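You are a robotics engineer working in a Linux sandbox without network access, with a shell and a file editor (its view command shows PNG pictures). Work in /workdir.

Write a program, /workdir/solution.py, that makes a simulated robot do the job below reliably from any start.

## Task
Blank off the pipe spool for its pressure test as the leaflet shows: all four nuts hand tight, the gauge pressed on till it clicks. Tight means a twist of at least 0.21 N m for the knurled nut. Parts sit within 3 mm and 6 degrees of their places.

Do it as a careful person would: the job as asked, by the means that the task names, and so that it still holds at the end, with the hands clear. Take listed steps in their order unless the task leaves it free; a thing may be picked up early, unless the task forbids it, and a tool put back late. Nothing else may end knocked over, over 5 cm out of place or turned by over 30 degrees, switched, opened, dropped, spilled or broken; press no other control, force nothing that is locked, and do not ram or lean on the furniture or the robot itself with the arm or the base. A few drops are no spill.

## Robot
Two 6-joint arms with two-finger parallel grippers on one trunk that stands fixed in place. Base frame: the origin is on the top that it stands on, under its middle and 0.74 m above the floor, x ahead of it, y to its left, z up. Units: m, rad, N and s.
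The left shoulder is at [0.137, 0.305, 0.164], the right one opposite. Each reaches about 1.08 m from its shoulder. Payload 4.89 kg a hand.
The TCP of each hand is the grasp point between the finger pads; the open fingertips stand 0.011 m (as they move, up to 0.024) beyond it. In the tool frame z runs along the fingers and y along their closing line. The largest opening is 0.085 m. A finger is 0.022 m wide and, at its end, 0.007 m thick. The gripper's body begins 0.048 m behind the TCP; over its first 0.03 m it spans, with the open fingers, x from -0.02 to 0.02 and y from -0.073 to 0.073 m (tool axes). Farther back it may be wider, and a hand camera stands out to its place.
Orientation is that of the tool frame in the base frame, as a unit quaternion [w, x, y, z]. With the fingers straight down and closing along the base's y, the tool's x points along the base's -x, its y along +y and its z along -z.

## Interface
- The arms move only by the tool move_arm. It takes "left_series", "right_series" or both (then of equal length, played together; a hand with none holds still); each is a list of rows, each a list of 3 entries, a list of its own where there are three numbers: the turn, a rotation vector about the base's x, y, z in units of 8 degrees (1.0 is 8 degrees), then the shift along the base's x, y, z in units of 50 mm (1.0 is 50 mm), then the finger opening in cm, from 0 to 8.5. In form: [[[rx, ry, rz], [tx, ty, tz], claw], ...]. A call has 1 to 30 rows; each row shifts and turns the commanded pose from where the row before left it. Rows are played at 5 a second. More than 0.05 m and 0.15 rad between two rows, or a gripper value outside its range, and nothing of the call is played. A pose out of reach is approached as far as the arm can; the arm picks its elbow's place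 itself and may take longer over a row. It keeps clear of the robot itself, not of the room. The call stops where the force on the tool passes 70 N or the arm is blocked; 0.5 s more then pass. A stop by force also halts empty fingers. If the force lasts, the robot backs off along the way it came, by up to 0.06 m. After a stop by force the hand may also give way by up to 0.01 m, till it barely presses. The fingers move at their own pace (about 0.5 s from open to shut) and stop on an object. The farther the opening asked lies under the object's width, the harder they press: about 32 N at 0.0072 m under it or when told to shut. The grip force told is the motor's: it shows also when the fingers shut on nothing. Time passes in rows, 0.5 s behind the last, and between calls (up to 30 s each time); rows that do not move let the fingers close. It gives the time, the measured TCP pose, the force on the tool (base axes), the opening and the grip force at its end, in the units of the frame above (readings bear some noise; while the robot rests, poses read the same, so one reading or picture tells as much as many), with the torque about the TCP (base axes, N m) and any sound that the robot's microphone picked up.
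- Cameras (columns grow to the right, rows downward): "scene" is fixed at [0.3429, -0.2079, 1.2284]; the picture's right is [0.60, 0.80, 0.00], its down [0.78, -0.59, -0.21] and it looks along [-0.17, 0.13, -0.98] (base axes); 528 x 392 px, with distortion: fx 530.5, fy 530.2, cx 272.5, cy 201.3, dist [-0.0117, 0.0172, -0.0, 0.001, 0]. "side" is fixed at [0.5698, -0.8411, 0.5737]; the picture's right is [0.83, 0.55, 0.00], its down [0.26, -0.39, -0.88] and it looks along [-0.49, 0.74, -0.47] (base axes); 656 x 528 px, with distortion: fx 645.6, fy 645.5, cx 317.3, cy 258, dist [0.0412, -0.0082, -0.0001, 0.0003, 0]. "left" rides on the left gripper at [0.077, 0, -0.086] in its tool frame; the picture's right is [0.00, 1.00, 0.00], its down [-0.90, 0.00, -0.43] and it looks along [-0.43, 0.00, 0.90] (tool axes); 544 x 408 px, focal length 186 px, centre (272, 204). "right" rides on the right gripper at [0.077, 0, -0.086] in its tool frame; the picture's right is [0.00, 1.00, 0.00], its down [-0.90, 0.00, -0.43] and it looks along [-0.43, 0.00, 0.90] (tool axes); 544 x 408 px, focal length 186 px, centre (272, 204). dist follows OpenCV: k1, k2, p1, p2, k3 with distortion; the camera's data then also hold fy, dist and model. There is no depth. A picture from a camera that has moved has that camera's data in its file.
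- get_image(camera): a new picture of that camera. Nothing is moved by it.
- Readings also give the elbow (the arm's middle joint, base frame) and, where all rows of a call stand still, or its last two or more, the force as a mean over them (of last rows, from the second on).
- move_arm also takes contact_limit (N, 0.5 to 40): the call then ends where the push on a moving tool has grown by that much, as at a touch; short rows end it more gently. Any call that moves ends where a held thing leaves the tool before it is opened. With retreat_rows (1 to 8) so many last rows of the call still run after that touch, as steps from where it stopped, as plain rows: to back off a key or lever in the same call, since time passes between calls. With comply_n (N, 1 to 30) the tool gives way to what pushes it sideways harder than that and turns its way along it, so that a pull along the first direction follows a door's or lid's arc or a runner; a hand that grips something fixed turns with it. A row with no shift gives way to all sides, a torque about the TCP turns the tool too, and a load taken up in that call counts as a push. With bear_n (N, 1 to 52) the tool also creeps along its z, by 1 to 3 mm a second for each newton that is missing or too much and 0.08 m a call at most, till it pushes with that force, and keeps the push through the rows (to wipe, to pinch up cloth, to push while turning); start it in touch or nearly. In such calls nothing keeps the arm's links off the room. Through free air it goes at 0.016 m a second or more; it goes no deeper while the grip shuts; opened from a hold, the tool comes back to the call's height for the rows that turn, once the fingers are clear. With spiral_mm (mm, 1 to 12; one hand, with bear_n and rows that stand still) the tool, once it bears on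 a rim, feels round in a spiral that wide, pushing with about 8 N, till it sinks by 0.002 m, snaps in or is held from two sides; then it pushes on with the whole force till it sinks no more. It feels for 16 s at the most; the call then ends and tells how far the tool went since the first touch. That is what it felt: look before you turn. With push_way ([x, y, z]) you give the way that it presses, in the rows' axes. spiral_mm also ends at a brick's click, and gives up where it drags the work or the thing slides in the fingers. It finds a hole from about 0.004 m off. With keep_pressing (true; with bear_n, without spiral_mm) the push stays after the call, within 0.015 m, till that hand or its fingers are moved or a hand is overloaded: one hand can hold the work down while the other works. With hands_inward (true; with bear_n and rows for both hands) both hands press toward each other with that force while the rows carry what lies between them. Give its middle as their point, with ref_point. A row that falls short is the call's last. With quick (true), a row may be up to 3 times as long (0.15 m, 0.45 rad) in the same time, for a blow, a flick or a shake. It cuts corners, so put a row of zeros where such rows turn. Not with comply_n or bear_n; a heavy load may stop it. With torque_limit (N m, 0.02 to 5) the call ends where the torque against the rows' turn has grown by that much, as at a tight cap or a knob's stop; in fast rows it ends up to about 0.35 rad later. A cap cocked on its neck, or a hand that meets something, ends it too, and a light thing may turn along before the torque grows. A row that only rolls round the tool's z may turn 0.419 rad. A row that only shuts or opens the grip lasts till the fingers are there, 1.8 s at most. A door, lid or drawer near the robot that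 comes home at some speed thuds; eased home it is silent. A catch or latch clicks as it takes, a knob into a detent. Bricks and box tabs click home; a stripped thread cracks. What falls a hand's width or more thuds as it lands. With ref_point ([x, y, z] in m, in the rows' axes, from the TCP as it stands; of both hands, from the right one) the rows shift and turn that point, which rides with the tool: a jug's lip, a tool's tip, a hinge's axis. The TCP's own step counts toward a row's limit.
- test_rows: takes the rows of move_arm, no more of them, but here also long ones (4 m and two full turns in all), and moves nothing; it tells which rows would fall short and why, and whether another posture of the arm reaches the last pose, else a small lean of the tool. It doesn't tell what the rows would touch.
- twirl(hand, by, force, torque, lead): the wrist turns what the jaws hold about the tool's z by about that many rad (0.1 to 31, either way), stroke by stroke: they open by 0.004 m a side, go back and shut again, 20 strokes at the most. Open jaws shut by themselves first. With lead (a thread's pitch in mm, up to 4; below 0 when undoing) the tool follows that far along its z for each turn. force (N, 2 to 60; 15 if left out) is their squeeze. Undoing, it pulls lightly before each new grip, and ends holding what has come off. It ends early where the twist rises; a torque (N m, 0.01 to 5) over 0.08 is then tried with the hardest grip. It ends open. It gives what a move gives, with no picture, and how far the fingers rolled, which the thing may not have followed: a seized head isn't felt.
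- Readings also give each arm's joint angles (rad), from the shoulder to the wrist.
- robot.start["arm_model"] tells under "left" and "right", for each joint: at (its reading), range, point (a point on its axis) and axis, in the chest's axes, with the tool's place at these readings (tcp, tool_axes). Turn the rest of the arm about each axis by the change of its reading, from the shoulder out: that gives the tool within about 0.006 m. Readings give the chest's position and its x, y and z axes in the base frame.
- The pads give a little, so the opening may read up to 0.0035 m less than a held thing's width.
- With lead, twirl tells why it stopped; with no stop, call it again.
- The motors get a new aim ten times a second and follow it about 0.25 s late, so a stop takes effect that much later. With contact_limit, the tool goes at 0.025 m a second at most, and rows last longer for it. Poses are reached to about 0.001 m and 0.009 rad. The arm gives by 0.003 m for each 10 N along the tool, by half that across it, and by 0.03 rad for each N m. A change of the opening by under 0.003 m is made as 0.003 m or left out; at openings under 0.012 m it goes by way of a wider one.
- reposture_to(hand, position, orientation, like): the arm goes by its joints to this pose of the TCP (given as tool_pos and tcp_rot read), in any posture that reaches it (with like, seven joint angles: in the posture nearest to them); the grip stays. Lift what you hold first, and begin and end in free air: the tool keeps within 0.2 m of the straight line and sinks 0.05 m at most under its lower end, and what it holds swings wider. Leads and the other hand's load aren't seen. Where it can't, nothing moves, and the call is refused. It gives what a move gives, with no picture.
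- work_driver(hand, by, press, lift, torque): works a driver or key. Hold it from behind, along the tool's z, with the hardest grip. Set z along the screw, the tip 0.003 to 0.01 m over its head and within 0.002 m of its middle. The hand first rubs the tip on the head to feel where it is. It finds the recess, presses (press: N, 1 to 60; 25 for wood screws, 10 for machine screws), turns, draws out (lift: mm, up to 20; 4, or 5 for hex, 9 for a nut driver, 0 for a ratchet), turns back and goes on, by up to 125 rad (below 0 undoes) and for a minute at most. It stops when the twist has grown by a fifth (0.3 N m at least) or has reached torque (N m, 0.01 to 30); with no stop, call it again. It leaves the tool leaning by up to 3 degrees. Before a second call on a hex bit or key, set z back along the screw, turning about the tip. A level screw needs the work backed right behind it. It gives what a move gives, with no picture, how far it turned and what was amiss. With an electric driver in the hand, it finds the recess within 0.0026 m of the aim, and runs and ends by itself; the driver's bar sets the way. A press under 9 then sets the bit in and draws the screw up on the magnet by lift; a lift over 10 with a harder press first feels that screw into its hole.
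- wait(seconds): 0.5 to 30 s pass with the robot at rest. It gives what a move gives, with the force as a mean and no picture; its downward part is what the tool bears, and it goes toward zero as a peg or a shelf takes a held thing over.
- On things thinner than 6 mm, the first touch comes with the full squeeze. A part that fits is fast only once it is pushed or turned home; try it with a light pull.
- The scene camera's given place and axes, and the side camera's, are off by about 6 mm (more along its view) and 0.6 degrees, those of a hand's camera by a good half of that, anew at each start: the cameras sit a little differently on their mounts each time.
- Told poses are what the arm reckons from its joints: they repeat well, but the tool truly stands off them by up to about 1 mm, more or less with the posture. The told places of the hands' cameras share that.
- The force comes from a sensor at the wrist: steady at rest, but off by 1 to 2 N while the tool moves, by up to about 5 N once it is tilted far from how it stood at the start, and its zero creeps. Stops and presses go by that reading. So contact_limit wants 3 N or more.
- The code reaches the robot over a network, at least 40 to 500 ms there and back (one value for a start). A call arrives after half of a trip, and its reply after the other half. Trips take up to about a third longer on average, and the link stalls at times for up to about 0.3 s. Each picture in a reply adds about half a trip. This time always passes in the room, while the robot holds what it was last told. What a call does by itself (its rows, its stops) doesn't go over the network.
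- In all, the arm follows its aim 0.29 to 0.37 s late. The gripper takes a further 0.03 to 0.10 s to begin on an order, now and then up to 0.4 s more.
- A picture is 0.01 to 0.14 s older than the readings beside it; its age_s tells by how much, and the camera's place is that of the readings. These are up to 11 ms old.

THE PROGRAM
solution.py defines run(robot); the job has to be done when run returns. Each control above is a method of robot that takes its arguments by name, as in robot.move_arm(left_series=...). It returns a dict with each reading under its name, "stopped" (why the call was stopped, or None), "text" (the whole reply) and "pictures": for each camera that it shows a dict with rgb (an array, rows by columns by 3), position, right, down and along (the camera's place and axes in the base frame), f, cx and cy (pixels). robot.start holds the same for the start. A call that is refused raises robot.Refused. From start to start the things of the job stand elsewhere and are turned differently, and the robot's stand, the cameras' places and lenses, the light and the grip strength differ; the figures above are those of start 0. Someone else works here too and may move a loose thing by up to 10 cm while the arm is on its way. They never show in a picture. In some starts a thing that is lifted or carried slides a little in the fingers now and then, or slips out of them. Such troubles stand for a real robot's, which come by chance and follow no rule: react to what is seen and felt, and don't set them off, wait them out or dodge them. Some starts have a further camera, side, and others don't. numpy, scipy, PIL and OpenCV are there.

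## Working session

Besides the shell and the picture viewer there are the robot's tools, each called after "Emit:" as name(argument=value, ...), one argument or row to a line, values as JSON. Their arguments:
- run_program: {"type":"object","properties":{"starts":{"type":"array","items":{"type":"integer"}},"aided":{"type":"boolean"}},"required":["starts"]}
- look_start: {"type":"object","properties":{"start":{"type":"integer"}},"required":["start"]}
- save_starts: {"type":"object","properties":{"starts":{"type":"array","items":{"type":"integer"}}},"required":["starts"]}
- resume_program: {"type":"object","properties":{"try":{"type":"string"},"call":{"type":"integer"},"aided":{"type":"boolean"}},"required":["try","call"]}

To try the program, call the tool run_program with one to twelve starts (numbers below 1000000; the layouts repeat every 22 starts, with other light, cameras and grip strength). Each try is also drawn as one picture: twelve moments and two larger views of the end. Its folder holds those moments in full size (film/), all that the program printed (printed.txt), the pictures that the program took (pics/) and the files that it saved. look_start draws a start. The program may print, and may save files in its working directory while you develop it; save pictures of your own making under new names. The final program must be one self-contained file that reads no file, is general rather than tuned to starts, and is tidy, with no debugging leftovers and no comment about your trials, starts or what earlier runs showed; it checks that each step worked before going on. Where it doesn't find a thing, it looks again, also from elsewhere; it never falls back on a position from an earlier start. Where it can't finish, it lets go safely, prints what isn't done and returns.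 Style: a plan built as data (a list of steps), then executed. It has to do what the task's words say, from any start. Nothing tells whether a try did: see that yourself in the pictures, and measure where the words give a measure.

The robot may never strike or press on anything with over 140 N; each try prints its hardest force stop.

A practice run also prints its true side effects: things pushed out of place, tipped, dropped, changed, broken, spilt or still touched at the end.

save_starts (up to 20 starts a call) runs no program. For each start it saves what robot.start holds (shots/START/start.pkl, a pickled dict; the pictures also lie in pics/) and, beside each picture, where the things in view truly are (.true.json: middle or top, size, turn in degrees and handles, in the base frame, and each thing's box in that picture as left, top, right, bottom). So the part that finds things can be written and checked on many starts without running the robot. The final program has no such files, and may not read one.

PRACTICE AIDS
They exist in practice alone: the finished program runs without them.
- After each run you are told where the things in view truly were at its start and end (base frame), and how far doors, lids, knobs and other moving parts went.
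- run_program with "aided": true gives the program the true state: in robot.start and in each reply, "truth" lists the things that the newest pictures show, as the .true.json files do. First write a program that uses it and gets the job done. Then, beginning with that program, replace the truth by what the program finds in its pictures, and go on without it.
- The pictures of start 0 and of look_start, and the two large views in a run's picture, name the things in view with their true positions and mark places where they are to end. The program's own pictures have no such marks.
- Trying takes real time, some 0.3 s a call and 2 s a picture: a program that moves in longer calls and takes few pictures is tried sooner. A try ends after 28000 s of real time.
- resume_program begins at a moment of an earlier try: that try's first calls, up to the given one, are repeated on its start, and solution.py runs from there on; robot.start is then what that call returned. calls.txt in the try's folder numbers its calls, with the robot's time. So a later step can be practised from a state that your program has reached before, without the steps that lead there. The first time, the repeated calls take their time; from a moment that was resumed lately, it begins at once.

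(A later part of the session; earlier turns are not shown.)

```bash
cd /workdir; cat src/c_arm.py
```

```text
# ---------------------------------------------------------------- the arms

FINGERS_DOWN = np.diag([-1.0, 1.0, -1.0])
CAMERA = np.array([0.077, 0.0, -0.086])   # in the tool frame
WIDE_OPEN = 0.085
WRIST_RANGE = 2.85
LANE_X, LANE_Y = 0.17, 0.2                # over this lane the hand may turn any way
BAY_X, BAY_FLARE = (-0.05, 0.27), 0.35    # the hand keeps to this funnel where it can
LEVELS = (0.17, 0.205, 0.24, 0.3)         # heights at which the hand travels
NO_LOAD = np.zeros((0, 3))

# The bench and the robot's own trunk as upright obstacles: x, y, radius, top, lean (x for each metre up).
FIXTURES = [(0.0, 0.0, 9.0, -0.001, 0.0), (0.06, -0.42, 0.088, 0.25, 0.0), (0.06, 0.42, 0.088, 0.25, 0.0),
            (0.019, 0.0, 0.022, 0.75, -0.194), (0.0, 0.0, 0.05, 0.06, 0.0), (0.0, 0.0, 0.032, 0.097, 0.0),
            (0.05, 0.0, 0.029, 0.097, 0.0), (-0.07, 0.0, 0.035, 0.11, 0.0)]


def finger_reach(gap):
    """How far the fingertips stand beyond the TCP at this opening."""
    return np.sqrt(0.0575 ** 2 - (0.037 - (WIDE_OPEN - gap) / 2) ** 2) - 0.033


def hand_balls(gap):
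    """The hand as balls in the tool frame: x, y, z, radius."""
    tip = finger_reach(gap)
    balls = [(0.082, 0.0, -0.098, 0.028), (0.05, 0.0, -0.11, 0.025), (0.0, 0.0, -0.25, 0.06)]
    balls += [(0.0, 0.0, z, 0.043) for z in (-0.10, -0.14, -0.19)]
    for side in (-1, 1):
        for back, radius in ((0.004, 0.004), (0.012, 0.0045), (0.022, 0.006)):
            balls += [(x, side * (gap / 2 + radius), tip - back, radius)
                      for x in (radius - 0.011, 0.0, 0.011 - radius)]
        balls += [(0.0, side * (gap / 2 + 0.012), tip - 0.036, 0.013),
                  (0.0, side * (gap / 2 + 0.018), tip - 0.055, 0.017),
                  (0.0, side * (gap / 4 + 0.033), -0.066, 0.02)]
    return np.array(balls)


def clearance(points, posts):
    """The distance of each point from the nearest obstacle."""
    x, y, z = np.moveaxis(points, -1, 0)[..., None]
    px, py, radius, top, lean = np.array(FIXTURES + list(posts)).T
    beside, above = np.hypot(x - px - lean * z, y - py) - radius, z - top
    return np.where((beside > 0) & (above > 0), np.hypot(beside, above), np.maximum(beside, above)).min(axis=-1)


def crowding(gaps):
    """A cost that grows as distances shrink."""
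    return float(np.exp(-np.maximum(gaps, -0.03) / 0.005).sum())


@dataclass
class Pose:
    """A pose of the TCP; the yaw is not wrapped, so it also tells the wrist's winding."""
    pos: np.ndarray
    yaw: float
    lean: np.ndarray = field(default_factory=lambda: np.zeros(3))

    @property
    def rot(self):
        return spin(self.lean) @ spin(UP * self.yaw) @ FINGERS_DOWN

    @property
    def eye(self):
        return self.pos + self.rot @ CAMERA

    def shifted(self, by):
        return replace(self, pos=self.pos + by)

    def at(self, z):
        return replace(self, pos=at_height(self.pos, z))

    def steps_to(self, goal, stride=0.045, swing=0.135):
        turn = abs(goal.yaw - self.yaw) + np.linalg.norm(goal.lean - self.lean)
        count = int(np.ceil(max(np.linalg.norm(goal.pos - self.pos) / stride, turn / swing, 1e-6)))
        return [Pose(self.pos + (goal.pos - self.pos) * t, self.yaw + (goal.yaw - self.yaw) * t,
                     self.lean + (goal.lean - self.lean) * t)
                for t in np.arange(1, count + 1) / count]


class Arm:
    """One arm: its readings and its moves."""

    JOINTS = [0, 1, 3, 4, 5, 6]

    def __init__(self, robot, side):
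        self.robot, self.side = robot, side
        model = robot.start["arm_model"][side]
        chest = np.array(robot.start["chest position"])
        self.zero = np.array(model["at"])[self.JOINTS]
        self.pivots = np.array(model["point"])[self.JOINTS] + chest
        axes = np.array(model["axis"])[self.JOINTS]
        self.axes = axes / np.linalg.norm(axes, axis=1)[:, None]
        self.tool = np.array(model["tcp"]) + chest, np.array(model["tool_axes"]).T
        self.sense = np.sign(self.axes[0, 2])
        self.works_on = -int(np.sign(self.pivots[0, 1]))      # the far side of the bench: +1 left, -1 right
        self.lens = np.zeros(6)         # how its camera sits on the mount; zero until that is learnt
        self.spool = None               # where this arm reckons the spool to be
        self.load = NO_LOAD             # points of what it holds, in the tool frame
        self.claw = WIDE_OPEN
        self.read(robot.start)
        self.aim = self.pose

    def read(self, reply):
        def get(name):
            return np.array(reply[f"{self.side}_{name}"], float)

        self.text = reply["text"]
        self.joints = get("joint angles")[self.JOINTS]
        self.force, self.torque = get("ft_force"), get("ft_torque")
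        self.gap = float(get("finger_gap"))
        rot = Rotation.from_quat(np.roll(get("tcp_rot"), -1)).as_matrix()
        self.pose = self.as_pose(get("tool_pos"), rot, self.joints)

    def look(self):
        picture = self.robot.get_image(camera=self.side)["pictures"][self.side]
        hand = hand_balls(self.gap)
        hand[:, :3] = self.pose.pos + hand[:, :3] @ self.pose.rot.T
        return View(picture, self.lens, hand)

    # Geometry

    def as_pose(self, pos, rot, joints):
        lean = tipping(-rot[:, 2])
        level = spin(-lean) @ rot @ FINGERS_DOWN
        wound = self.sense * (joints[0] - joints[5])
        return Pose(pos, wound + wrap(np.arctan2(level[1, 0], level[0, 0]) - wound), lean)

    def pose_at(self, joints):
        rot, shift = np.eye(3), np.zeros(3)
        for pivot, axis, change in zip(self.pivots, self.axes, joints - self.zero):
            step = spin(axis * change)
            shift, rot = shift + rot @ (pivot - step @ pivot), rot @ step
        return self.as_pose(rot @ self.tool[0] + shift, rot @ self.tool[1], joints)

    def bearing(self, pos):
        """The way that the arm points when its wrist is over this place."""
        way = pos[:2] - self.pivots[0, :2]
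        return np.arctan2(way[1], way[0]) - self.sense * np.arcsin(min(1, 0.134 / np.hypot(*way)))

    def yaws(self, pos, first=0.0, step=0.13):
        """Of the yaws that lie whole steps from the first, those that the wrist allows over this place."""
        low, high = self.bearing(pos) - WRIST_RANGE + 0.1, self.bearing(pos) + WRIST_RANGE - 0.1
        return np.arange(low + (first - low) % step, high, step)

    def wrist(self, pos, rot):
        """The middles of the three housings between the forearm and the hand."""
        last = pos - 0.242 * rot[:, 2]
        across = heading(self.bearing(last) + TAU / 4)
        outward = np.cross(rot[:, 2], across)
        second = last - 0.1 * outward / (np.linalg.norm(outward) + 1e-9)
        return last, second, second - self.sense * 0.127 * across

    def gaps(self, poses, claw, posts):
        """For each part of the hand, its load and the wrist: the least free distance over these poses."""
        hand = hand_balls(claw)
        carried = np.vstack([hand[:, :3], self.load])
        sizes = np.concatenate([hand[:, 3], np.zeros(len(self.load)), [0.05] * 3])
        points = np.array([np.vstack([pose.pos + carried @ rot.T, *self.wrist(pose.pos, rot)])
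                           for pose in poses for rot in [pose.rot]])
        inside = np.minimum(points[..., 0] - BAY_X[0], BAY_X[1] - points[..., 0]) + BAY_FLARE * points[..., 2] - sizes
        return np.minimum(clearance(points, posts) - sizes, np.maximum(inside + 0.01, 0.008 + 0.05 * inside)).min(0)

    def route(self, goal, claw, posts):
        """Up, across (straight or by the lane) and down: the legs, or None if no way is free."""
        def on_lane(pose):
            return replace(pose, pos=np.array([LANE_X, np.clip(pose.pos[1], -LANE_Y, LANE_Y), pose.pos[2]]))

        rated = []
        for level in LEVELS:
            first, last = self.aim.at(max(level, self.aim.pos[2])), goal.at(max(level, goal.pos[2]))
            for legs in ([first, last], [first, on_lane(first), on_lane(last), last]):
                poses = [pose for a, b in zip(legs, legs[1:]) for pose in a.steps_to(b, 0.02, 0.25)]
                gaps = self.gaps(poses, max(claw, self.gap), posts)
                if gaps.min() > 0 and all(abs(pose.yaw - self.bearing(self.wrist(pose.pos, pose.rot)[0]))
                                          < WRIST_RANGE + 0.1 for pose in poses):
                    rated.append((crowding(gaps) + 0.02 * len(self.path([*legs, goal])), [*legs, goal]))
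        return next((legs for _, legs in sorted(rated, key=lambda pair: pair[0])[:4] if self.reaches(legs)), None)

    # Moves

    def rows(self, poses, claws):
        return {self.side + "_series": [[(turn_between(a.rot, b.rot) / np.radians(8)).tolist(),
                                         ((b.pos - a.pos) / 0.05).tolist(), round(100 * float(claw), 3)]
                                        for a, b, claw in zip([self.aim, *poses], poses, claws)]}

    def path(self, goals, stride=0.045, swing=0.135):
        return [pose for a, b in zip([self.aim, *goals], goals) for pose in a.steps_to(b, stride, swing)]

    def reaches(self, goals):
        poses = self.path(goals, 0.2, 0.9)[:30]
        return "fall short" not in self.robot.test_rows(**self.rows(poses, [self.claw] * len(poses)))["text"]

    def play(self, poses, claws=None, **guards):
        """Go through the poses; tell why the arm stopped early, if it did."""
        claws = [self.claw] * len(poses) if claws is None else claws
        for first in range(0, len(poses), 30):
            part = slice(first, first + 30)
            reply = self.robot.move_arm(**self.rows(poses[part], claws[part]), **guards)
            self.read(reply)
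            start, self.aim, self.claw = self.aim, poses[part][-1], claws[part][-1]
            if reply["stopped"]:
                self.aim = self.stopped_at(start, self.aim)
                return reply["stopped"]
        return None

    def stopped_at(self, start, goal):
        """Where the aim is left when a straight move is cut short."""
        way = goal.pos - start.pos
        share = np.clip((self.pose.pos - start.pos) @ way / max(way @ way, 1e-12), 0, 1)
        pos = start.pos + share * way
        if np.linalg.norm(pos - self.pose.pos) > 0.003:
            return self.pose
        still = abs(goal.yaw - start.yaw) < 1e-6
        return Pose(pos, goal.yaw if still else self.pose.yaw, start.lean + share * (goal.lean - start.lean))

    def move(self, *goals, claw=None):
        """Go through free air by straight legs; more slowly with a load."""
        poses = self.path(goals, 0.03 if len(self.load) else 0.045)
        stop = self.play(poses, None if claw is None else [claw] * len(poses))
        miss, twist = self.pose.pos - self.aim.pos, self.pose.yaw - self.aim.yaw
        tilt = self.pose.lean - self.aim.lean
        self.aim = Pose(self.aim.pos + miss - 0.7 * np.clip(miss, -0.0007, 0.0007),
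                        self.aim.yaw + twist - 0.8 * np.clip(twist, -0.008, 0.008),
                        self.aim.lean + tilt - 0.8 * np.clip(tilt, -0.008, 0.008))
        if stop or np.linalg.norm(miss) > 0.012:
            raise Trouble(f"the {self.side} arm was held up: {stop or 'it fell short'}")

    def settle(self, goal):
        """Go to the goal, and take out most of what the arm then misses it by."""
        self.move(goal)
        for _ in range(2):
            miss = at_height(goal.pos - self.pose.pos, 0.0)
            if np.linalg.norm(miss) > 0.0007:
                self.move(self.aim.shifted(0.5 * miss))

    def feel(self, height, limit, stride=0.005):
        """Go straight up or down to this height, or until the hand touches; tell whether it did."""
        stop = self.play(self.aim.steps_to(self.aim.at(height), stride), contact_limit=limit)
        if abs(self.pose.pos[2] - self.aim.pos[2]) > 0.008:
            self.aim = self.pose
            raise Trouble(f"the {self.side} arm fell short")
        return bool(stop)

    def wiggle(self, near, far):
        """Bear down lightly and circle outward, so that a hole finds its pin; then let it sink."""
        centre = self.aim
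        circle = [centre.shifted(radius * heading(step * TAU / 8))
                  for step, radius in enumerate(np.linspace(near, far, 28))]
        self.play([*circle, centre, centre], bear_n=3.0, push_way=[0, 0, -1])
        self.aim = self.pose
        self.play([self.aim] * 11, bear_n=4.0, push_way=[0, 0, -1], comply_n=1.5)
        self.aim = self.pose

    def grip(self, claw):
        self.play([self.aim], [claw])

    def travel(self, goal, claw, posts):
        legs = self.route(goal, claw, posts)
        if legs is None:
            raise Trouble(f"the {self.side} arm finds no free way")
        if legs[0].pos[2] > self.aim.pos[2] + 0.01 and claw > self.claw:
            self.move(legs[0])
        self.move(*legs, claw=claw)

    def lift(self, posts, rise):
        """Straight up by the rise, then away from what stands close by, then up to travelling height."""
        def cost(legs):
            return 10 * apart(legs[0].pos, legs[1].pos) + sum(
                crowding(self.gaps(a.steps_to(b, 0.015), self.gap, posts)) for a, b in zip(legs, legs[1:]))

        clear = self.aim.shifted(rise * UP)
        shifts = [np.zeros(3)] + [size * heading(angle) for size in (0.02, 0.04, 0.06) for angle in np.arange(8) * TAU / 8]
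        ways = sorted(([clear, aside, aside.at(max(aside.pos[2] + 0.03, LEVELS[0]))]
                       for shift in shifts for aside in [clear.shifted(shift + rise * UP)]), key=cost)
        self.move(*next((legs for legs in ways[:4] if self.reaches(legs)), [clear.at(ways[0][2].pos[2])]))

    def swing(self, *postures):
        """Go by the joints through upright postures (base, shoulder, elbow, roll)."""
        poses, joints = [self.aim], self.joints
        for base, shoulder, elbow, roll in postures:
            goal = np.array([base, shoulder, elbow, shoulder + elbow, np.pi / 2, roll])
            count = int(np.abs(goal - joints).max() / 0.055) + 1
            for t in np.arange(1, count + 1) / count:
                poses += poses[-1].steps_to(self.pose_at(joints + (goal - joints) * t), 0.049)
            joints = goal
        stop = self.play(poses[1:])
        if stop:
            raise Trouble(f"the {self.side} arm was held up: {stop}")

    def leave(self):
        """Swing out, high up, so that the shoulder leaves the bench to the other arm."""
        self.move(self.aim.at(max(self.aim.pos[2], 0.3)))
        self.swing((min(self.joints[0], 0.9), 0.0, 0.8, self.joints[5]), (-2.4, 0.0, 0.7, 0.0))

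    def enter(self):
        self.swing((0.0, 0.0, 0.9, 0.0), (0.8, 0.0, 1.2, 0.8))
```

```bash
cd /workdir; sed -n 1,340p src/d_job.py
```

```text
# ---------------------------------------------------------------- the job

@dataclass(eq=False)
class Kind:
    """What is known of a kind of part: how to find it, how to hold it, how it goes on."""
    shape: Shape
    count: int
    rests: list             # sets of poses in which it may lie, the likely ones first
    proof: float            # the least score that shows it
    width: float = 0.0      # between the pads
    opening: float = 0.0
    squeeze: float = 0.0
    depth: float = 0.0      # its middle lies this far beyond the TCP
    aside: float = 0.0      # and this far along the closing line
    seat: float = 0.0       # the height of its foot when it has been put on
    entry: float = 0.0      # how far it slips over the studs or the nipple to get there
    slack: float = 0.006    # if it stays higher than that by this much, it is caught
    push: float = 4.0
    period: float = 0.0     # the turn after which it fits again; 0 if it fits any way round
    slant: float = 0.1      # how far the hand may lean to put it on
    rise: float = 0.02      # how far it must go straight up to come free of its stand
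    ledge: float = 0.0      # the fingertips can't go deeper than this over its foot


def round_by(step):
    return range(0, 360, step)


GASKETS = Kind(GASKET, 1, [resting(GASKET, (0.0015, 0.0095, 0.0175)),
                           resting(GASKET, (0.011, 0.018), (12,), round_by(45))], 0.2,
               width=0.0205, opening=0.034, squeeze=0.015, depth=0.0205, aside=0.0335,
               seat=0.0815, entry=0.004, slack=0.005, slant=0.5, rise=0.004)
COVERS = Kind(COVER, 1, [resting(COVER, (0.021,), (0,), range(0, 90, 15)),
                         resting(COVER, (0.026, 0.031), (8,), round_by(60), range(0, 90, 30))], 0.2,
              width=0.024, opening=0.046, squeeze=0.0, depth=0.017,
              seat=0.084, entry=0.031, push=8.0, period=TAU / 4, slant=0.45, rise=0.006, ledge=0.012)
WASHERS = Kind(WASHER, 4, [resting(WASHER, (0.0025, 0.0105, 0.0205)),
                           resting(WASHER, (0.008, 0.016), (22,), round_by(45))
                           + resting(WASHER, (0.021,), (45,), round_by(45))], 0.3,
               width=0.0295, opening=0.042, squeeze=0.022, depth=0.0195, seat=0.0965, entry=0.0185,
               slack=0.009, push=3.5, slant=0.45)
NUTS = Kind(NUT, 4, [resting(NUT, (0.017, 0.025)),
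                     resting(NUT, (0.007, 0.015), (180,)) + resting(NUT, (0.015, 0.023), (64, 90), round_by(30))
                     + resting(NUT, (0.021,), (25, 155), round_by(45))], 0.12,
            width=0.0295, opening=0.041, squeeze=0.022, depth=0.015, seat=0.1116, entry=0.005, slack=0.003)
GAUGES = Kind(GAUGE, 1, [resting(GAUGE, (0.0785,), (0,), round_by(90)),
                         resting(GAUGE, (0.0705, 0.0785, 0.0905), (0,), round_by(20)),
                         resting(GAUGE, (0.014, 0.022, 0.034), (90,), round_by(20), round_by(90))], 0.13,
              width=0.0625, opening=WIDE_OPEN, squeeze=0.0, depth=0.0065,
              seat=0.116, entry=0.014, push=9.0, period=TAU, slant=0.5)
PEGS = Kind(PEG, 4, [resting(PEG, (0.016,))], 0.25)
KINDS = {kind.shape: kind for kind in (GAUGES, COVERS, GASKETS, NUTS, WASHERS, PEGS)}

CENTRE = np.zeros(3)
BARRED = 1e4                            # the cost of a pose for which there is no room
BOARD = 0.008                           # the thickness of the board that the parts lie on
PITCH_RANGE = np.radians([-30, 65])     # of the hand about its closing line; positive lifts the camera
FEELERS = (-0.0004, -0.0004, -0.003, 0.0025)    # where a part is offered, along the tool's x
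WIGGLES = ((0.0005, 0.0018), (0.002, 0.0032))
THREAD_LEAD = 0.0015 / TAU
NUT_HOME = 0.1015                       # the height of a nut's foot on its washer
TIGHT, AMPLY_TIGHT = 0.21, 0.32         # N m


def pitch_cost(pitch):
    return 2 * (pitch / PITCH_RANGE[int(pitch > 0)]) ** 2


def setting_down(twist):
    """For a thing held with this twist: cost and pitch of the best way to stand it, or else lay it, down."""
    return min((3 * abs(rest) + pitch_cost(pitch), pitch)
               for rest in (0.0, -TAU / 4, TAU / 4, TAU / 2) for pitch in [wrap(rest - twist)]
               if PITCH_RANGE[0] <= pitch <= PITCH_RANGE[1])


def floor_under(thing):
    """The height of the bench, the board or the part of the spool that the thing is over."""
    return thing.foot if thing.foot > 0.06 else BOARD * (thing.foot > BOARD / 2)


def turned_right(thing, views):
    """The thing, with its turn about its own axis read from the cover's holes or the gauge's dial."""
    if thing.shape is COVER:
        return spun(thing, views)
    if thing.shape is GAUGE and dial_votes(thing, views) < 0:
        return fit(thing.moved(0.0, thing.axis * TAU / 2), views, freedom(0.001, 0.001, 0.0003, 0, 0, 0.02), (2.0, 1.5))
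    return thing


def pitched(yaw, pitch):
    return Pose(CENTRE, yaw, pitch * heading(yaw + TAU / 4))


class Job:
    """What is known of the bench, and the steps that change it."""

    def __init__(self, robot):
        self.robot = robot
        self.arm, self.other = sorted((Arm(robot, side) for side in ("left", "right")),
                                      key=lambda arm: -abs(arm.pose.pos[1]))
        self.nipple = np.zeros(4)       # evidence of the side nipple on each side of the spool
        self.loose = []                 # things on the bench, as last seen
        self.fitted = []                # things on the spool, in the spool's frame
        self.held = None                # the thing in the fingers, in the tool frame
        self.source = None              # the same thing as it lay before
        self.surveys = {}               # the latest views of each area
        self.phantoms = []              # places where a close look showed nothing
        self.tried = []                 # places from which a thing was to be taken
        self.missed = []                # grips that were tried
        self.sides = {}                 # the side of the bench on which each kind was seen
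        self.retrying = False

    # What stands where

    def on_spool(self, thing):
        return thing.carried(self.arm.spool.pos, self.arm.spool.rot)

    def fixed(self):
        return [self.arm.spool, *map(self.on_spool, self.fitted)] if self.arm.spool else []

    def posts(self, but=None):
        return [post for thing in self.fixed() + self.loose if thing is not but for post in thing.posts()]

    def known(self, kind):
        return [thing for thing in self.loose if thing.shape is kind.shape]

    def missing(self, kind):
        return kind.count - sum(thing.shape is kind.shape for thing in self.fitted)

    def fitted_at(self, kind, place):
        return next((thing for thing in self.fitted if thing.shape is kind.shape and apart(thing.pos, place) < 0.01), None)

    def posts_round(self, place):
        """The obstacles that stand higher than this place, apart from those right on it."""
        return [post for post in self.posts() if post[3] > place[2] + 0.004 and apart(post, place) > 0.01]

    # Getting about

    def cost(self, pose, extra, claw, posts):
        """What speaks against a pose: the hand is cramped there, or has far to turn."""
        gaps = self.arm.gaps([pose.shifted(z * UP) for z in (0.0, 0.02, 0.05)], claw, posts)
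        return extra + crowding(gaps) + 0.05 * abs(pose.yaw - self.arm.aim.yaw) + BARRED * (gaps.min() < -0.001)

    def choose(self, options, claw, posts):
        """Of these pairs of pose and cost, the best that the arm can get to."""
        rated = sorted(((self.cost(*option, claw, posts), option[0]) for option in options), key=lambda pair: pair[0])
        for cost, pose in rated[:16]:
            if cost < BARRED and self.arm.route(pose, claw, self.posts()):
                return pose
        raise Trouble("there is no room for the hand")

    def look_from(self, options, claw=WIDE_OPEN):
        self.arm.travel(self.choose(options, claw, self.posts()), claw, self.posts())
        return self.arm.look()

    def take_up(self, side):
        """Work on this side of the bench (+1 left, -1 right) with the arm from the other one."""
        if side == -self.arm.works_on:
            self.arm.leave()
            self.arm, self.other = self.other, self.arm
            self.arm.spool = self.arm.spool or self.other.spool
            self.arm.enter()
        self.find_spool()

    def get_ready(self):
        for arm in (self.other, self.arm):
            arm.move(arm.aim.at(0.42))
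        self.other.leave()
        self.arm.enter()

    # Looking

    def find_spool(self):
        """Find the spool, and learn from views round it how the camera sits on its mount."""
        arm = self.arm
        if arm.lens.any():
            return
        again = self.retrying
        views = [self.look_from([(Pose(np.array([LANE_X, 0.0, 0.33]), yaw), 0.0)
                                 for yaw in ((-2.0, 2.0) if again else (0.0,))])]
        rough = [arm.spool] if arm.spool else search(
            resting(SPOOL, (SPOOL.middle,), (0,), range(-40, 45, 10)), views,
            np.array([0.0, -0.2, 0.0]), np.array([0.3, 0.2, 0.0]), tries=6)
        if not rough or rough[0].score < 0.1:
            raise Trouble("the spool is not in view")
        spool = replace(rough[0], pos=at_height(rough[0].pos, 0.0), rot=spin(UP * rough[0].yaw),
                        shape=SPOOL if self.missing(COVERS) else COVERED_SPOOL)
        yaws = arm.yaws(spool.pos)
        for index, yaw in enumerate(np.linspace(yaws[0] + 0.1, yaws[-1] - 0.1, 5)):
            views.append(self.look_from([
                (Pose(at_height(spool.pos, z) + ahead * heading(yaw), yaw), 10 * z + 5 * ahead)
                for z in ((0.23, 0.26) if (index + again) % 2 else (0.17, 0.2, 0.24))
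                for ahead in (-0.01, 0.01, 0.03, 0.05)]))
        lens, spool = calibrate(spool, views)
        if spool.score < 0.2:
            raise Trouble("the views of the spool do not agree")
        arm.lens, arm.spool = lens, replace(spool, shape=SPOOL)

    def trust(self, thing, views):
        """A find counts for less if only one view bears it out, or if a near look has shown nothing there."""
        lone = min(rate(thing, [view])[0] for view in views) < 0.2 * thing.score
        return 0.7 ** lone * 0.5 ** sum(apart(thing.middle, place) < 0.02 for place in self.phantoms)

    def scan(self, views, middle, half, wanted, near=False):
        """Note the things that the views show in this area; only the wanted kind is sought in odd poses."""
        fresh = []
        for kind in KINDS.values():
            others = self.fixed() + [thing for thing in self.loose if thing.shape not in (kind.shape, PEG)]
            screened = [view.behind(others) for view in views]
            expected = self.missing(kind) - sum(apart(thing.middle, middle) > np.hypot(*half[:2])
                                                for thing in self.known(kind))
            found = []
            for rests in kind.rests if kind is wanted else kind.rests[:1]:
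                if near or sum(thing.score > 2 * kind.proof for thing in found) < max(expected, kind is wanted):
                    found += search(rests, screened, middle - half, middle + half, 4 + 4 * expected + len(rests) // 4)
            if not near:
                found = [replace(thing, score=thing.score * self.trust(thing, screened)) for thing in found]
            found = [thing for thing in distinct(sorted(found, key=lambda thing: -thing.score))
                     if thing.score > kind.proof * (0.75 if near and kind is wanted else 1)
                     and all(np.linalg.norm(thing.middle - other.middle) > 0.012 for other in others)]
            kept = distinct(found + self.known(kind))[:self.missing(kind)]
            self.loose = [thing for thing in self.loose if thing.shape is not kind.shape] + kept
            fresh += [thing for thing in kept if thing in found]
        return fresh

    def survey(self, side, wanted, again=False):
        """Look over one side of the bench, or (side 0) over the top of the spool, from two places."""
        self.take_up(side)
        spool = self.arm.spool
        if side:
            middle, half = np.array([LANE_X, side * 0.22, 0.0]), np.array([0.215, 0.24, 0.0])
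        else:
            middle = at_height(spool.pos, (SPOOL if self.missing(COVERS) else COVERED_SPOOL).middle)
            half = np.array([0.06, 0.06, 0.0])
        shifts = (-0.07, 0.07) if again else (0.0, 0.0)
        turns = sorted((0.0, TAU / 2), key=lambda turn: abs(wrap(turn - self.arm.aim.yaw)))
        views = [self.look_from([(Pose(at_height(middle, z) + (0.0, shift, 0.0), yaw), 10 * z + 3 * abs(wrap(yaw - turn)))
                                 for z in (0.22, 0.26) for yaw in self.arm.yaws(middle, turn, TAU / 12)])
                 for turn, shift in zip(turns, shifts)]
        self.surveys[side] = views
        self.nipple += sum(side_nipple(spool, view) for view in views)
        for thing in self.scan(views, middle, half, wanted):
            self.sides.setdefault(thing.shape, side)

    def areas(self, kind=None):
        """The areas in the order in which to search them, twice over."""
        side = self.arm.works_on
        side = self.sides.get(kind and kind.shape) or (-side if [*self.surveys] == [side] else side)
        return 2 * [side, 0, -side]

    def find(self, kind):
        """A loose thing of this kind; the bench is searched when some are not accounted for."""
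        for lap, side in enumerate(self.areas(kind)):
            if len(self.known(kind)) >= (self.missing(kind) if lap < 3 else 1):
                break
            self.survey(side, kind, again=lap >= 3)
        if not self.known(kind):
            raise Trouble(f"no loose {kind.shape.name} is in view")
        thing = min(self.known(kind), key=lambda thing: apart(thing.middle, self.arm.spool.pos)
                    + sum(apart(thing.middle, place) < 0.01 for place in self.tried))
        self.tried.append(thing.middle)
        self.take_up(np.sign(thing.middle[1]) if abs(thing.middle[1]) > 0.06 and thing.pos[2] < 0.06 else 0)
        return thing

    def vantages(self, thing, yaw, eyes=()):
        """Poses from which to look at the thing, with their costs: best near, at this yaw, unlike these eyes."""
        posts = self.posts(but=thing)
        low = at_height(thing.middle, max(thing.hull()[:, 2].max() + 0.045, thing.middle[2] + 0.075))
        for turn, *offset in product(self.arm.yaws(low, yaw, 0.45), (0.0, 0.04), (0.0, -0.06, 0.06), (0.0, 0.04, 0.08)):
            pose = Pose(low + spin(UP * turn) @ offset, turn)
            sight = np.linspace(pose.eye, thing.middle + 0.02 * UP, 15)
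            hidden = ramp(clearance(sight, posts).min(), 0.012, -0.005)
            alike = sum(ramp(angle_between(pose.eye - thing.middle, eye - thing.middle), 0.8, 0.2) for eye in eyes)
            yield pose, 0.3 * abs(turn - yaw) + 12 * np.linalg.norm(offset) + 4 * float(hidden + alike)

    def close_up(self, kind, thing):
        """The thing as near views from three sides show it."""
        for _ in range(3):
            grip = min(self.grips(kind, thing), key=lambda pair: self.cost(*pair, kind.opening, self.posts(but=thing)))[0]
            views = []
            try:
                for last in (False, False, True):
                    eyes = [view.eye for view in views] + [grip.shifted(0.06 * UP).eye] * (not last)
                    views.append(self.look_from(self.vantages(thing, grip.yaw, eyes), max(kind.opening, 0.06)))
            finally:
                self.loose.remove(thing)
                self.phantoms.append(thing.middle)
            area = at_height(thing.middle, thing.foot if thing.foot > 0.06 else 0.0), np.array([0.04, 0.04, 0.0])
            seen = [one for one in self.scan(views, *area, kind, near=True)
                    if one.shape is kind.shape and rate(one, views[-1:])[0] > 0.3 * one.score]
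            if not seen:
                raise Trouble(f"the {kind.shape.name} is not where it was")
            self.phantoms.pop()
            thing, before = min(seen, key=lambda one: apart(one.middle, thing.middle)), thing
            if apart(thing.middle, before.middle) < 0.015:
                break
        self.loose.remove(thing)
        self.loose.append(turned_right(thing, views))
        return self.loose[-1]

    # Picking up

    def grips(self, kind, thing):
        """Poses, with their costs, in which the fingers close level and square to the thing's axis."""
        tips, floor = hand_balls(kind.width), floor_under(thing) + kind.ledge
        if np.sin(thing.tilt) > 0.08:
            yaws = self.arm.yaws(thing.middle, np.arctan2(thing.axis[1], thing.axis[0]), TAU / 2)
        elif kind is GAUGES:
            yaws = self.arm.yaws(thing.middle, thing.yaw, TAU / 2)
        else:
            yaws = self.arm.yaws(thing.middle, 0.0, 0.13 if thing.tilt < 0.1 else 0.35)
        for yaw in yaws:
            tilt = np.arctan2(thing.axis @ heading(yaw), thing.axis[2]) if thing.tilt > 0.08 else 0.0
            pitches = {float(np.clip(tilt, *PITCH_RANGE)), *np.radians(range(-30, 66, 5) if tilt else (-24, -12, 12))}
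            for pitch, side in product(pitches, (-1, 1) if kind.aside else (1,)):
                pose = pitched(yaw, pitch)
                pose.pos = thing.middle + pose.rot @ (0.0, side * kind.aside, -kind.depth)
                lowest_tip = (pose.pos[2] + tips[:, :3] @ pose.rot[2] - tips[:, 3]).min()
                cost = pitch_cost(pitch) + setting_down(tilt - pitch)[0] + (0.5 if tilt else 6) * (pitch != tilt)
                if kind.aside:      # the gasket's stand is square to the spool, and its rails are in the way
                    cost += 6 * np.sin(2 * (yaw - self.arm.spool.yaw)) ** 2
                cost += 4 * sum(apart(pose.pos, miss.pos) < 0.01 and abs(wrap(yaw - miss.yaw, TAU / 2)) < 0.4
                                for miss in self.missed)
                yield pose.shifted(UP * max(0.0, floor + 0.0012 - lowest_tip)), cost

    def pick(self, kind):
        thing = self.close_up(kind, self.find(kind))
        arm, others = self.arm, self.posts(but=thing)
        grip = self.choose(self.grips(kind, thing), kind.opening, others)
        hover = grip.shifted(UP * (thing.hull()[:, 2].max() - thing.middle[2] + 0.035))
        if apart(hover.pos, arm.aim.pos) > 0.05 or arm.gaps(arm.path([hover], 0.01), arm.claw, others).min() < 0.003:
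            arm.travel(hover, kind.opening, self.posts())
        arm.move(hover, claw=kind.opening)
        arm.settle(hover)
        self.missed.append(grip)
        self.loose.remove(thing)
        flush = grip.pos[2] - finger_reach(kind.width) < floor_under(thing) + 0.002    # the tips are to touch down
        if arm.feel(grip.pos[2] - 0.005 * flush, 5.0) and arm.pose.pos[2] > grip.pos[2] + 0.004:
```

```bash
cd /workdir; sed -n 340,660p src/d_job.py; cat src/x_dev.py src/x_inj.py src/x_g.py
```

```text
        if arm.feel(grip.pos[2] - 0.005 * flush, 5.0) and arm.pose.pos[2] > grip.pos[2] + 0.004:
            raise Trouble(f"the hand met something on its way down to the {kind.shape.name}")
        arm.grip(kind.squeeze)
        if arm.gap < (0.02 if kind is GAUGES else kind.width - 0.004) or arm.gap > kind.width + 0.005:
            raise Trouble(f"the fingers did not get the {kind.shape.name}")
        rot = arm.pose.rot
        held = thing.carried(-rot.T @ arm.pose.pos, rot.T)
        self.hold(held.moved((0.0, np.sign(held.middle[1]) * kind.aside - held.middle[1], 0.0)))
        self.source = thing
        arm.lift(others, kind.rise if thing.foot < 0.06 else 0.035)

    def hold(self, thing):
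        self.held = thing
        self.arm.load = NO_LOAD if thing is None else thing.hull()[::2]

    def holding(self):
        return self.held is not None and self.arm.gap > max(KINDS[self.held.shape].squeeze, 0.01) + 0.0025

    def twist(self):
        """How far the held thing's axis is turned, about the closing line, from the tool's."""
        return float(np.arctan2(-self.held.axis[0], -self.held.axis[2]))

    def watch_held(self):
        """See how the held thing sits in the fingers now."""
        pos, rot = self.arm.pose.pos, self.arm.pose.rot
        seen = in_fingers(self.held.carried(pos, rot), self.arm.look(), self.arm.pose)
        if not self.holding():
            raise Trouble(f"the {seen.shape.name} has left the fingers")
        if seen.score > 0.08:
            self.hold(seen.carried(-rot.T @ pos, rot.T))

    def let_go(self):
        """Open the fingers and rise clear."""
        kind = KINDS[self.held.shape] if self.held else None
        self.hold(None)
        self.arm.grip(kind.opening if kind else min(max(self.arm.gap + 0.008, self.arm.claw), WIDE_OPEN))
        self.arm.move(self.arm.aim.at(max(self.arm.aim.pos[2] + 0.05, LEVELS[0])))

    # Putting down

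    def free_sites(self, radius):
        """Places on the bench that the latest views show as flat and bare, with their roughness."""
        patch = np.array([point for point in lattice((-radius, -radius), (radius, radius), 0.002)
                          if np.hypot(*point[:2]) < radius])
        sites = lattice((0.08, -0.3), (0.26, 0.3), 0.02) + UP * BOARD / 2
        roughness = np.full(len(sites), np.inf)
        for view in self.surveys.get(self.arm.works_on, []):
            pixels, free = view.behind(self.fixed()).locate(patch, sites)
            rough = np.sort(np.linalg.norm(sample(view.ridges, pixels, 2), axis=-1), axis=1)[:, -len(patch) // 25:]
            roughness = np.where(free.all(1), np.minimum(roughness, rough.mean(1)), roughness)
        return [(at_height(sites[index], BOARD), roughness[index])
                for index in np.argsort(roughness)[:40] if roughness[index] < 0.5]

    def put_aside(self):
        """Set the held thing down, as nearly upright as the hand can turn it: on a free spot, or where it lay."""
        arm, held, kind = self.arm, self.held, KINDS[self.held.shape]
        pitch = setting_down(self.twist())[1]
        sites = self.free_sites(held.shape.radius + 0.008)
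        if self.source.foot < 0.06:
            sites.append((at_height(self.source.middle, max(self.source.foot, BOARD)), 0.4))
        options = []
        for site, roughness in sites:
            for yaw in arm.yaws(site, 0.0, 0.5):
                pose = pitched(yaw, pitch)
                there = held.carried(CENTRE, pose.rot)
                pose.pos = at_height(site - there.middle, site[2] + 0.004 - there.foot)
                options.append((pose, 5 * roughness))
        pose = self.choose(options, kind.opening, self.posts())
        arm.travel(pose.shifted(0.02 * UP), arm.claw, self.posts())
        if not arm.feel(pose.pos[2] - 0.03, kind.push):
            raise Trouble("the bench did not take the part")
        self.loose.append(replace(held.carried(arm.pose.pos, arm.pose.rot), score=1.0))
        self.let_go()

    # Putting on

    def placings(self, kind, goal):
        """Poses, with their costs, that bring the held thing to the goal."""
        twist = self.twist() if abs(self.twist()) > 0.07 else 0.0
        first = goal.yaw - self.held.carried(CENTRE, pitched(0.0, -twist).rot).yaw if kind.period else 0.0
        for yaw in self.arm.yaws(goal.pos, first, kind.period or 0.13):
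            pose = pitched(yaw, -twist)
            outward = (goal.pos - self.arm.spool.pos) @ heading(yaw)      # best seen against the cover
            yield pose.shifted(goal.pos - pose.rot @ self.held.pos), 10 * outward

    def seated(self, kind, height):
        """Whether the held thing has sunk to its place; a nut's thread must also stand a light pull."""
        arm = self.arm
        seated = arm.pose.pos[2] < height and (kind is not NUTS or arm.feel(arm.pose.pos[2] + 0.004, 4.0, 0.002))
        if not self.holding():
            raise Trouble(f"the {kind.shape.name} has left the fingers")
        return seated

    def seat(self, kind, goal):
        """Lower the held thing over the studs or the nipple; where it catches, feel round for the way in."""
        arm = self.arm
        load, arm.load = arm.load, NO_LOAD
        pose = self.choose(self.placings(kind, goal), kind.opening, self.posts_round(goal.pos))
        arm.load = load
        above = max(kind.entry, 0.118 - goal.pos[2]) + 0.007
        arm.travel(pose.shifted(UP * (above + 0.004)), arm.claw, self.posts())
        for offset in FEELERS:
            self.watch_held()
            if abs(self.twist()) > kind.slant:
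                break
            pose = min(self.placings(kind, goal), key=lambda pair: abs(pair[0].yaw - pose.yaw))[0]
            home = max(pose.pos[2], goal.pos[2] + finger_reach(kind.width)) + kind.slack
            arm.settle(pose.shifted(offset * pose.rot[:, 0] + UP * above))
            if not arm.feel(pose.pos[2] - 0.012, kind.push, 0.0025):
                break
            for radii in (None, *WIGGLES):
                if radii:
                    arm.wiggle(*radii)
                if self.seated(kind, home):
                    return
            arm.move(arm.aim.at(max(arm.pose.pos[2] + 0.004, pose.pos[2] + above)))
        raise Trouble(f"the {kind.shape.name} does not go on")

    def shows(self, goal):
        """Whether a look from above shows the thing at its place."""
        kind = KINDS[goal.shape]
        eyes = []
        for _ in range(2):
            view = self.look_from(self.vantages(goal, self.arm.aim.yaw, eyes), max(kind.opening, 0.06))
            eyes.append(view.eye)
            seen = nudged(goal, view.behind([thing for thing in self.fixed() if thing.shape is NUT]), 0.003)
            if seen.score > 0.7 * kind.proof and apart(seen.middle, goal.middle) < 0.004 + 0.003 * (kind is GASKETS):
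                return kind is not GAUGES or dial_votes(seen, [view]) >= 0
        return False

    def fetch(self, kind):
        """Get a part into the fingers, the right way up; one that has tumbled is set down and taken anew."""
        for _ in range(4):
            if not self.holding():
                self.pick(kind)
            if abs(self.twist()) < kind.slant:
                return
            self.put_aside()
        raise Trouble(f"the {kind.shape.name} is not upright")

    def put_on(self, kind, place):
        """Fetch a part, put it on the spool and see that it is there."""
        part = Thing(kind.shape, at_height(place, kind.seat))
        if self.holding() or not (self.retrying and self.shows(self.on_spool(part))):
            self.fetch(kind)
            self.seat(kind, self.on_spool(part))
            self.let_go()
            if not self.shows(self.on_spool(part)):
                raise Trouble(f"the {kind.shape.name} is not seen in its place")
        self.fitted.append(part)

    def still_on(self, kind, place):
        """The part at this place of the spool; if after a trouble it is not seen there, one is put on anew."""
        part = self.fitted_at(kind, place)
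        if part and self.retrying and not self.shows(self.on_spool(part)):
            self.fitted.remove(part)
        if not self.fitted_at(kind, place):
            self.put_on(kind, place)
        return self.fitted_at(kind, place)

    def close_in(self, kind, pose):
        """Bring the open fingers down round a part that is on the spool."""
        hover = pose.shifted(UP * (kind.shape.radius + 0.025))
        self.arm.travel(hover, kind.opening, self.posts())
        self.arm.settle(hover)
        if self.arm.feel(pose.pos[2], 5.0):
            raise Trouble(f"the hand met something on its way down to the {kind.shape.name}")

    def press_home(self):
        """Push the gauge down till it clicks, and try it with a light pull."""
        arm, gauge = self.arm, self.on_spool(self.still_on(GAUGES, CENTRE))
        pos = gauge.middle + UP * GAUGES.depth
        self.close_in(GAUGES, self.choose([(Pose(pos, yaw), 0.0) for yaw in arm.yaws(pos, gauge.yaw, TAU / 2)],
                                          GAUGES.opening, [post for post in self.posts() if post[3] < 0.14]))
        arm.grip(GAUGES.squeeze)
        if abs(arm.gap - GAUGES.width) > 0.004:
            raise Trouble("the gauge is not between the fingers")
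        tare = arm.force[2]
        while "heard" not in arm.text and arm.force[2] < tare + 40 and arm.aim.pos[2] > pos[2] - 0.025:
            arm.play([arm.aim.shifted(-0.003 * UP)] * 2)
        arm.move(arm.aim.at(arm.pose.pos[2] - 0.001))
        fast = arm.feel(arm.pose.pos[2] + 0.006, 6.0)
        self.let_go()
        if not fast:
            raise Trouble("the gauge has not clicked home")

    def face_spool(self):
        """Turn the spool's frame so that its x points away from the side nipple, as the dial is to."""
        for lap, side in enumerate(self.areas()):
            if np.sort(self.nipple)[-1] > 3 * np.sort(self.nipple)[-2] + 0.2:
                turn = spin(UP * (self.nipple.argmax() + 2) * TAU / 4)
                self.nipple = np.roll(self.nipple, 2 - self.nipple.argmax())
                self.fitted = [thing.carried(CENTRE, turn.T) for thing in self.fitted]
                for arm in (self.arm, self.other):
                    arm.spool = arm.spool and replace(arm.spool, rot=arm.spool.rot @ turn)
                return
            self.survey(side, None, again=lap >= 3)
        raise Trouble("the spool's side nipple is not in view")

    # Turning the nuts

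    def reach_nut(self, nut):
        """Bring the open fingers round a nut, at the start of their longest free turn; tell where that ends."""
        arm, pos = self.arm, self.on_spool(nut).middle + UP * NUTS.depth
        yaws, posts = arm.yaws(pos, 0.0, 0.1), self.posts_round(at_height(pos, NUT_HOME))
        free = [arm.gaps([Pose(at_height(pos, 0.133), yaw)], NUTS.opening, posts).min() > 0.003 for yaw in yaws]
        span = max((list(run) for clear, run in groupby(zip(free, yaws), lambda pair: pair[0]) if clear),
                   key=len, default=[])
        while len(span) > 8:
            top, bottom = Pose(pos, span[-1][1]), Pose(pos, span[0][1])
            if not arm.route(top, NUTS.opening, self.posts()):
                span = span[:-2]
            elif not arm.reaches([top.at(LEVELS[0]), top, bottom]):
                span = span[2:]
            else:
                self.close_in(NUTS, top)
                return bottom.yaw
        raise Trouble("there is no room to turn the nut")

    def regrip(self, pose, claw):
        """Open, turn the hand back to this pose and close on the nut."""
        arm = self.arm
        back = arm.aim.steps_to(pose, swing=0.41)
        arm.play([arm.aim, *back, pose, pose], [NUTS.opening] * (len(back) + 2) + [claw])
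        if abs(arm.gap - NUTS.width) > 0.003:
            raise Trouble("the nut is not between the fingers")

    def run_down(self, place):
        """Spin a nut down its stud, stroke by stroke, until it meets the washer."""
        arm, nut = self.arm, self.still_on(NUTS, place)
        end = self.reach_nut(nut)
        top, turned, stalls = arm.aim, 0.0, 0
        while turned < 60 and stalls < 2:
            self.regrip(top.at(self.on_spool(nut).middle[2] + NUTS.depth), 0.025)
            bottom = replace(arm.aim.shifted(-UP * THREAD_LEAD * (top.yaw - end)), yaw=end)
            stop = arm.play(arm.aim.steps_to(bottom, swing=0.41), torque_limit=0.1)
            stroke = top.yaw - arm.pose.yaw
            turned += stroke
            nut.pos = at_height(nut.pos, max(nut.pos[2] - THREAD_LEAD * stroke, NUT_HOME))
            stalls = stalls + 1 + (nut.pos[2] < NUT_HOME + 0.002) if stop else 0
        self.let_go()
        if not stalls or nut.pos[2] > NUT_HOME + 0.003:
            raise Trouble("the nut does not run down to its washer")

    def tighten(self, place):
        """Turn a nut on with the hardest grip, in small steps, measuring the twist."""
        arm, nut = self.arm, self.still_on(NUTS, place)
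        end = self.reach_nut(nut)
        top, tare, twists = arm.aim, arm.torque[2], [0.0]
        for _ in range(3):
            self.regrip(top, 0.0)
            while arm.aim.yaw > max(end, top.yaw - 1.0) and sorted(twists)[-2:][0] < AMPLY_TIGHT:
                arm.play([replace(arm.aim, yaw=arm.aim.yaw - 0.06)] * 2)
                twists.append(arm.torque[2] - tare)
            if max(twists) > AMPLY_TIGHT:
                break
        self.let_go()
        if max(twists) < TIGHT + 0.03:
            raise Trouble(f"the nut took a twist of only {max(twists):.2f} N m")

    # When things go wrong

    def recover(self):
        """Put down what is still held, and get the hand clear."""
        if self.holding():
            self.arm.move(self.arm.aim.at(max(self.arm.aim.pos[2] + 0.04, LEVELS[0])))
            self.put_aside()
        else:
            self.let_go()

    def stand_clear(self):
        if self.holding():
            self.arm.feel(0.0, 4.0)
        self.let_go()
        self.arm.move(self.arm.aim.at(0.32), claw=WIDE_OPEN)


# ---------------------------------------------------------------- the plan

STUDS = list(enumerate(BOLT_CIRCLE, 1))
PLAN = [
    ("get the arms ready", Job.get_ready),
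    ("find the spool", Job.find_spool),
    ("lay the gasket on", Job.put_on, GASKETS, CENTRE),
    ("put the cover on", Job.put_on, COVERS, CENTRE),
    *((f"put washer {number} on", Job.put_on, WASHERS, stud) for number, stud in STUDS),
    *(step for number, stud in STUDS for step in ((f"put nut {number} on", Job.put_on, NUTS, stud),
                                                  (f"run nut {number} down", Job.run_down, stud))),
    *((f"tighten nut {number}", Job.tighten, stud) for number, stud in STUDS),
    ("see which way the gauge is to face", Job.face_spool),
    ("set the gauge on", Job.put_on, GAUGES, CENTRE),
    ("press the gauge home", Job.press_home),
]
ATTEMPTS = 10


def attempt(job, title, action, *details):
    """Do one action; tell whether it worked."""
    try:
        action(job, *details)
        return True
    except Exception as trouble:        # whatever it was, the job must go on or end safely
        print(f"{title}: {trouble}")
        return False


def run(robot):
    job = Job(robot)
    left = list(PLAN)
    failures = 0
    while left and failures < ATTEMPTS:
        job.retrying = failures > 0
        if attempt(job, *left[0]):
            left, failures = left[1:], 0
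        else:
            failures += 1
            attempt(job, "get clear", Job.recover)
    attempt(job, "stand clear", Job.stand_clear)
    print("Not done: " + "; ".join(step[0] for step in left) if left else "Done.")


# ---- development logging (not part of the final program)
import pickle, time, traceback
LOG=[]; T0=time.time(); STATE={'clock':0,'truth':None,'step':''}
def say(*x):
    open('say.txt','a').write(' '.join(map(str,['%4.0f/%4.0f'%(STATE['clock'],time.time()-T0),*[np.round(v,4) if isinstance(v,(float,np.ndarray)) else v for v in x]]))+'\n')
def ds(t): return '%s(%.4f %.4f %.4f t%.0f y%.0f s%.2f)'%(t.shape.name,*t.middle,np.degrees(t.tilt),np.degrees(t.yaw),t.score)
def truth_of(t):
    L=[u for u in STATE['truth'] or [] if t.shape.name in u['name']]
    if not L: return ''
    u=min(L,key=lambda u:np.linalg.norm(u['centre']-t.middle)); c={'gasket':.0015,'cover':.023,'washer':.0025,'nut':.012,'gauge':.051}.get(t.shape.name,0)
    return 'err %s true tilt %s yaw %s'%(np.round((t.pos+c*t.axis-u['centre'])*1000,1),u['tilt'],u['yaw'])
_read=Arm.read
def read(s,r):
    _read(s,r); STATE['clock']=r['clock']
    for l in s.text.split('\n'):
        if 'heard' in l: say('   ',l[:100])
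Arm.read=read
def look(s):
    r=s.robot.get_image(camera=s.side); p=r['pictures'][s.side]; STATE['truth']=r.get('truth')
    hand=hand_balls(s.gap); hand[:,:3]=s.pose.pos+hand[:,:3]@s.pose.rot.T
    LOG.append(dict(tag=STATE['step'],side=s.side,cam={k:v for k,v in p.items() if k!='rgb'},sum=int(p['rgb'].astype(int).sum()),pos=s.pose.pos,rot=s.pose.rot,gap=s.gap,truth=STATE['truth'],lens=s.lens,
        spool=s.spool and (s.spool.pos,s.spool.rot)))
    pickle.dump(LOG,open('log.pkl','wb'))
    return View(p,s.lens,hand)
Arm.look=look
def hook(cls,name,after):
    f=getattr(cls,name)
    def g(s,*a,**k):
        t=time.process_time(); r=f(s,*a,**k); after(s,r,time.process_time()-t,*a,**k); return r
    setattr(cls,name,g)
def pz(p): return '%s y%.2f l%.0f'%(np.round(p.pos,4),p.yaw,np.degrees(p.lean@heading(p.yaw+TAU/4)))
hook(Job,'scan',lambda s,r,dt,*a,**k:say('  scan #%d %.1fs'%(len(LOG)-1,dt),*[ds(t) for t in r]))
hook(Job,'close_up',lambda s,r,dt,*a:say('  close',ds(r),truth_of(r)))
hook(Job,'watch_held',lambda s,r,dt:say('  held #%d'%(len(LOG)-1),np.round(s.held.middle*1000,1),'tw %.0f s%.2f'%(np.degrees(s.twist()),s.held.score),truth_of(s.held.carried(s.arm.pose.pos,s.arm.pose.rot))))
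hook(Arm,'feel',lambda s,r,dt,h,*l:say('  feel',h,r,pz(s.pose),s.force))
hook(Arm,'wiggle',lambda s,r,dt,*l:say('  wiggle',l,pz(s.pose),s.force))
hook(Arm,'grip',lambda s,r,dt,c:say('  grip',c,s.gap))
hook(Job,'shows',lambda s,r,dt,g:say('  shows #%d'%(len(LOG)-1),r,ds(STATE['nudged']),truth_of(g)))
hook(Job,'regrip',lambda s,r,dt,*a:None)
_nudged=nudged
def nudged(*a):
    STATE['nudged']=_nudged(*a); return STATE['nudged']
_cal=calibrate
def calibrate(*a):
    r=_cal(*a); say('  calib',r[0]*1000,ds(r[1])); return r
_play=Arm.play
def play(s,poses,claws=None,**g):
    r=_play(s,poses,claws,**g)
    if 'torque_limit' in g: say('  stroke',pz(s.pose),s.force,s.torque[2],r and r[:60])
    elif STATE['step'].startswith('tighten') and len(poses)==2 and s.claw==0: say('  tw',s.pose.yaw,s.torque[2],s.force)
    elif STATE['step'].startswith('press') and len(poses)==2 and s.claw==0: say('  push',s.pose.pos[2],s.force)
    return r
Arm.play=play
_attempt=attempt
def attempt(job,title,action,*d):
    STATE['step']=title; say(title)
    def act(*a):
        try: action(*a)
        except Exception as e:
            say('!! '+repr(e)[:200],'@',[f.name for f in traceback.extract_tb(e.__traceback__) if f.name not in('g','act')],pz(job.arm.pose)); raise
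    r=_attempt(job,title,act,*d)
    if title.startswith('see which'): say('  nipple',job.nipple)
    return r

RNG=np.random.default_rng()
DROP={'gasket':0.5,'cover':0.3,'washer':0.15,'nut':0.25,'gauge':0.4}
DONE={}
_lift=Arm.lift; _seat=Job.seat; _pick=Job.pick
def fall(a):
    c=a.claw; a.play([a.aim.shifted(UP*0.004)]*2,[min(0.085,a.gap+0.012)]*2); a.play([a.aim]*3); a.grip(c); say('  INJECTED DROP at',pz(a.pose))
    raise Trouble('injected drop')
def pick(s,kind):
    n=kind.shape.name; go=RNG.random()<DROP[n] and sum(DONE.values())<2 and not DONE.get(n)
    when=RNG.random()
    def lift(a,posts,rise):
        if go and when<0.4:
            a.move(a.aim.shifted(UP*RNG.uniform(0.02,0.09))); DONE[n]=1; fall(a)
        _lift(a,posts,rise)
        if go:
            to=at_height(a.spool.pos,a.aim.pos[2]); f=RNG.uniform(0,0.6)
            a.travel(replace(a.aim,pos=a.aim.pos+f*(to-a.aim.pos)),a.claw,posts); DONE[n]=1; fall(a)
    Arm.lift=lift
    _pick(s,kind)
Job.pick=pick
_run_down=Job.run_down
PLAN[:]=[p for p in PLAN if not p[0].startswith(('tighten','run nut'))]

DROP.update(gasket=0,cover=0,gauge=1)
PLAN[:]=[p for p in PLAN if not any(w in p[0] for w in ('washer','nut'))]
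ATTEMPTS=5
```

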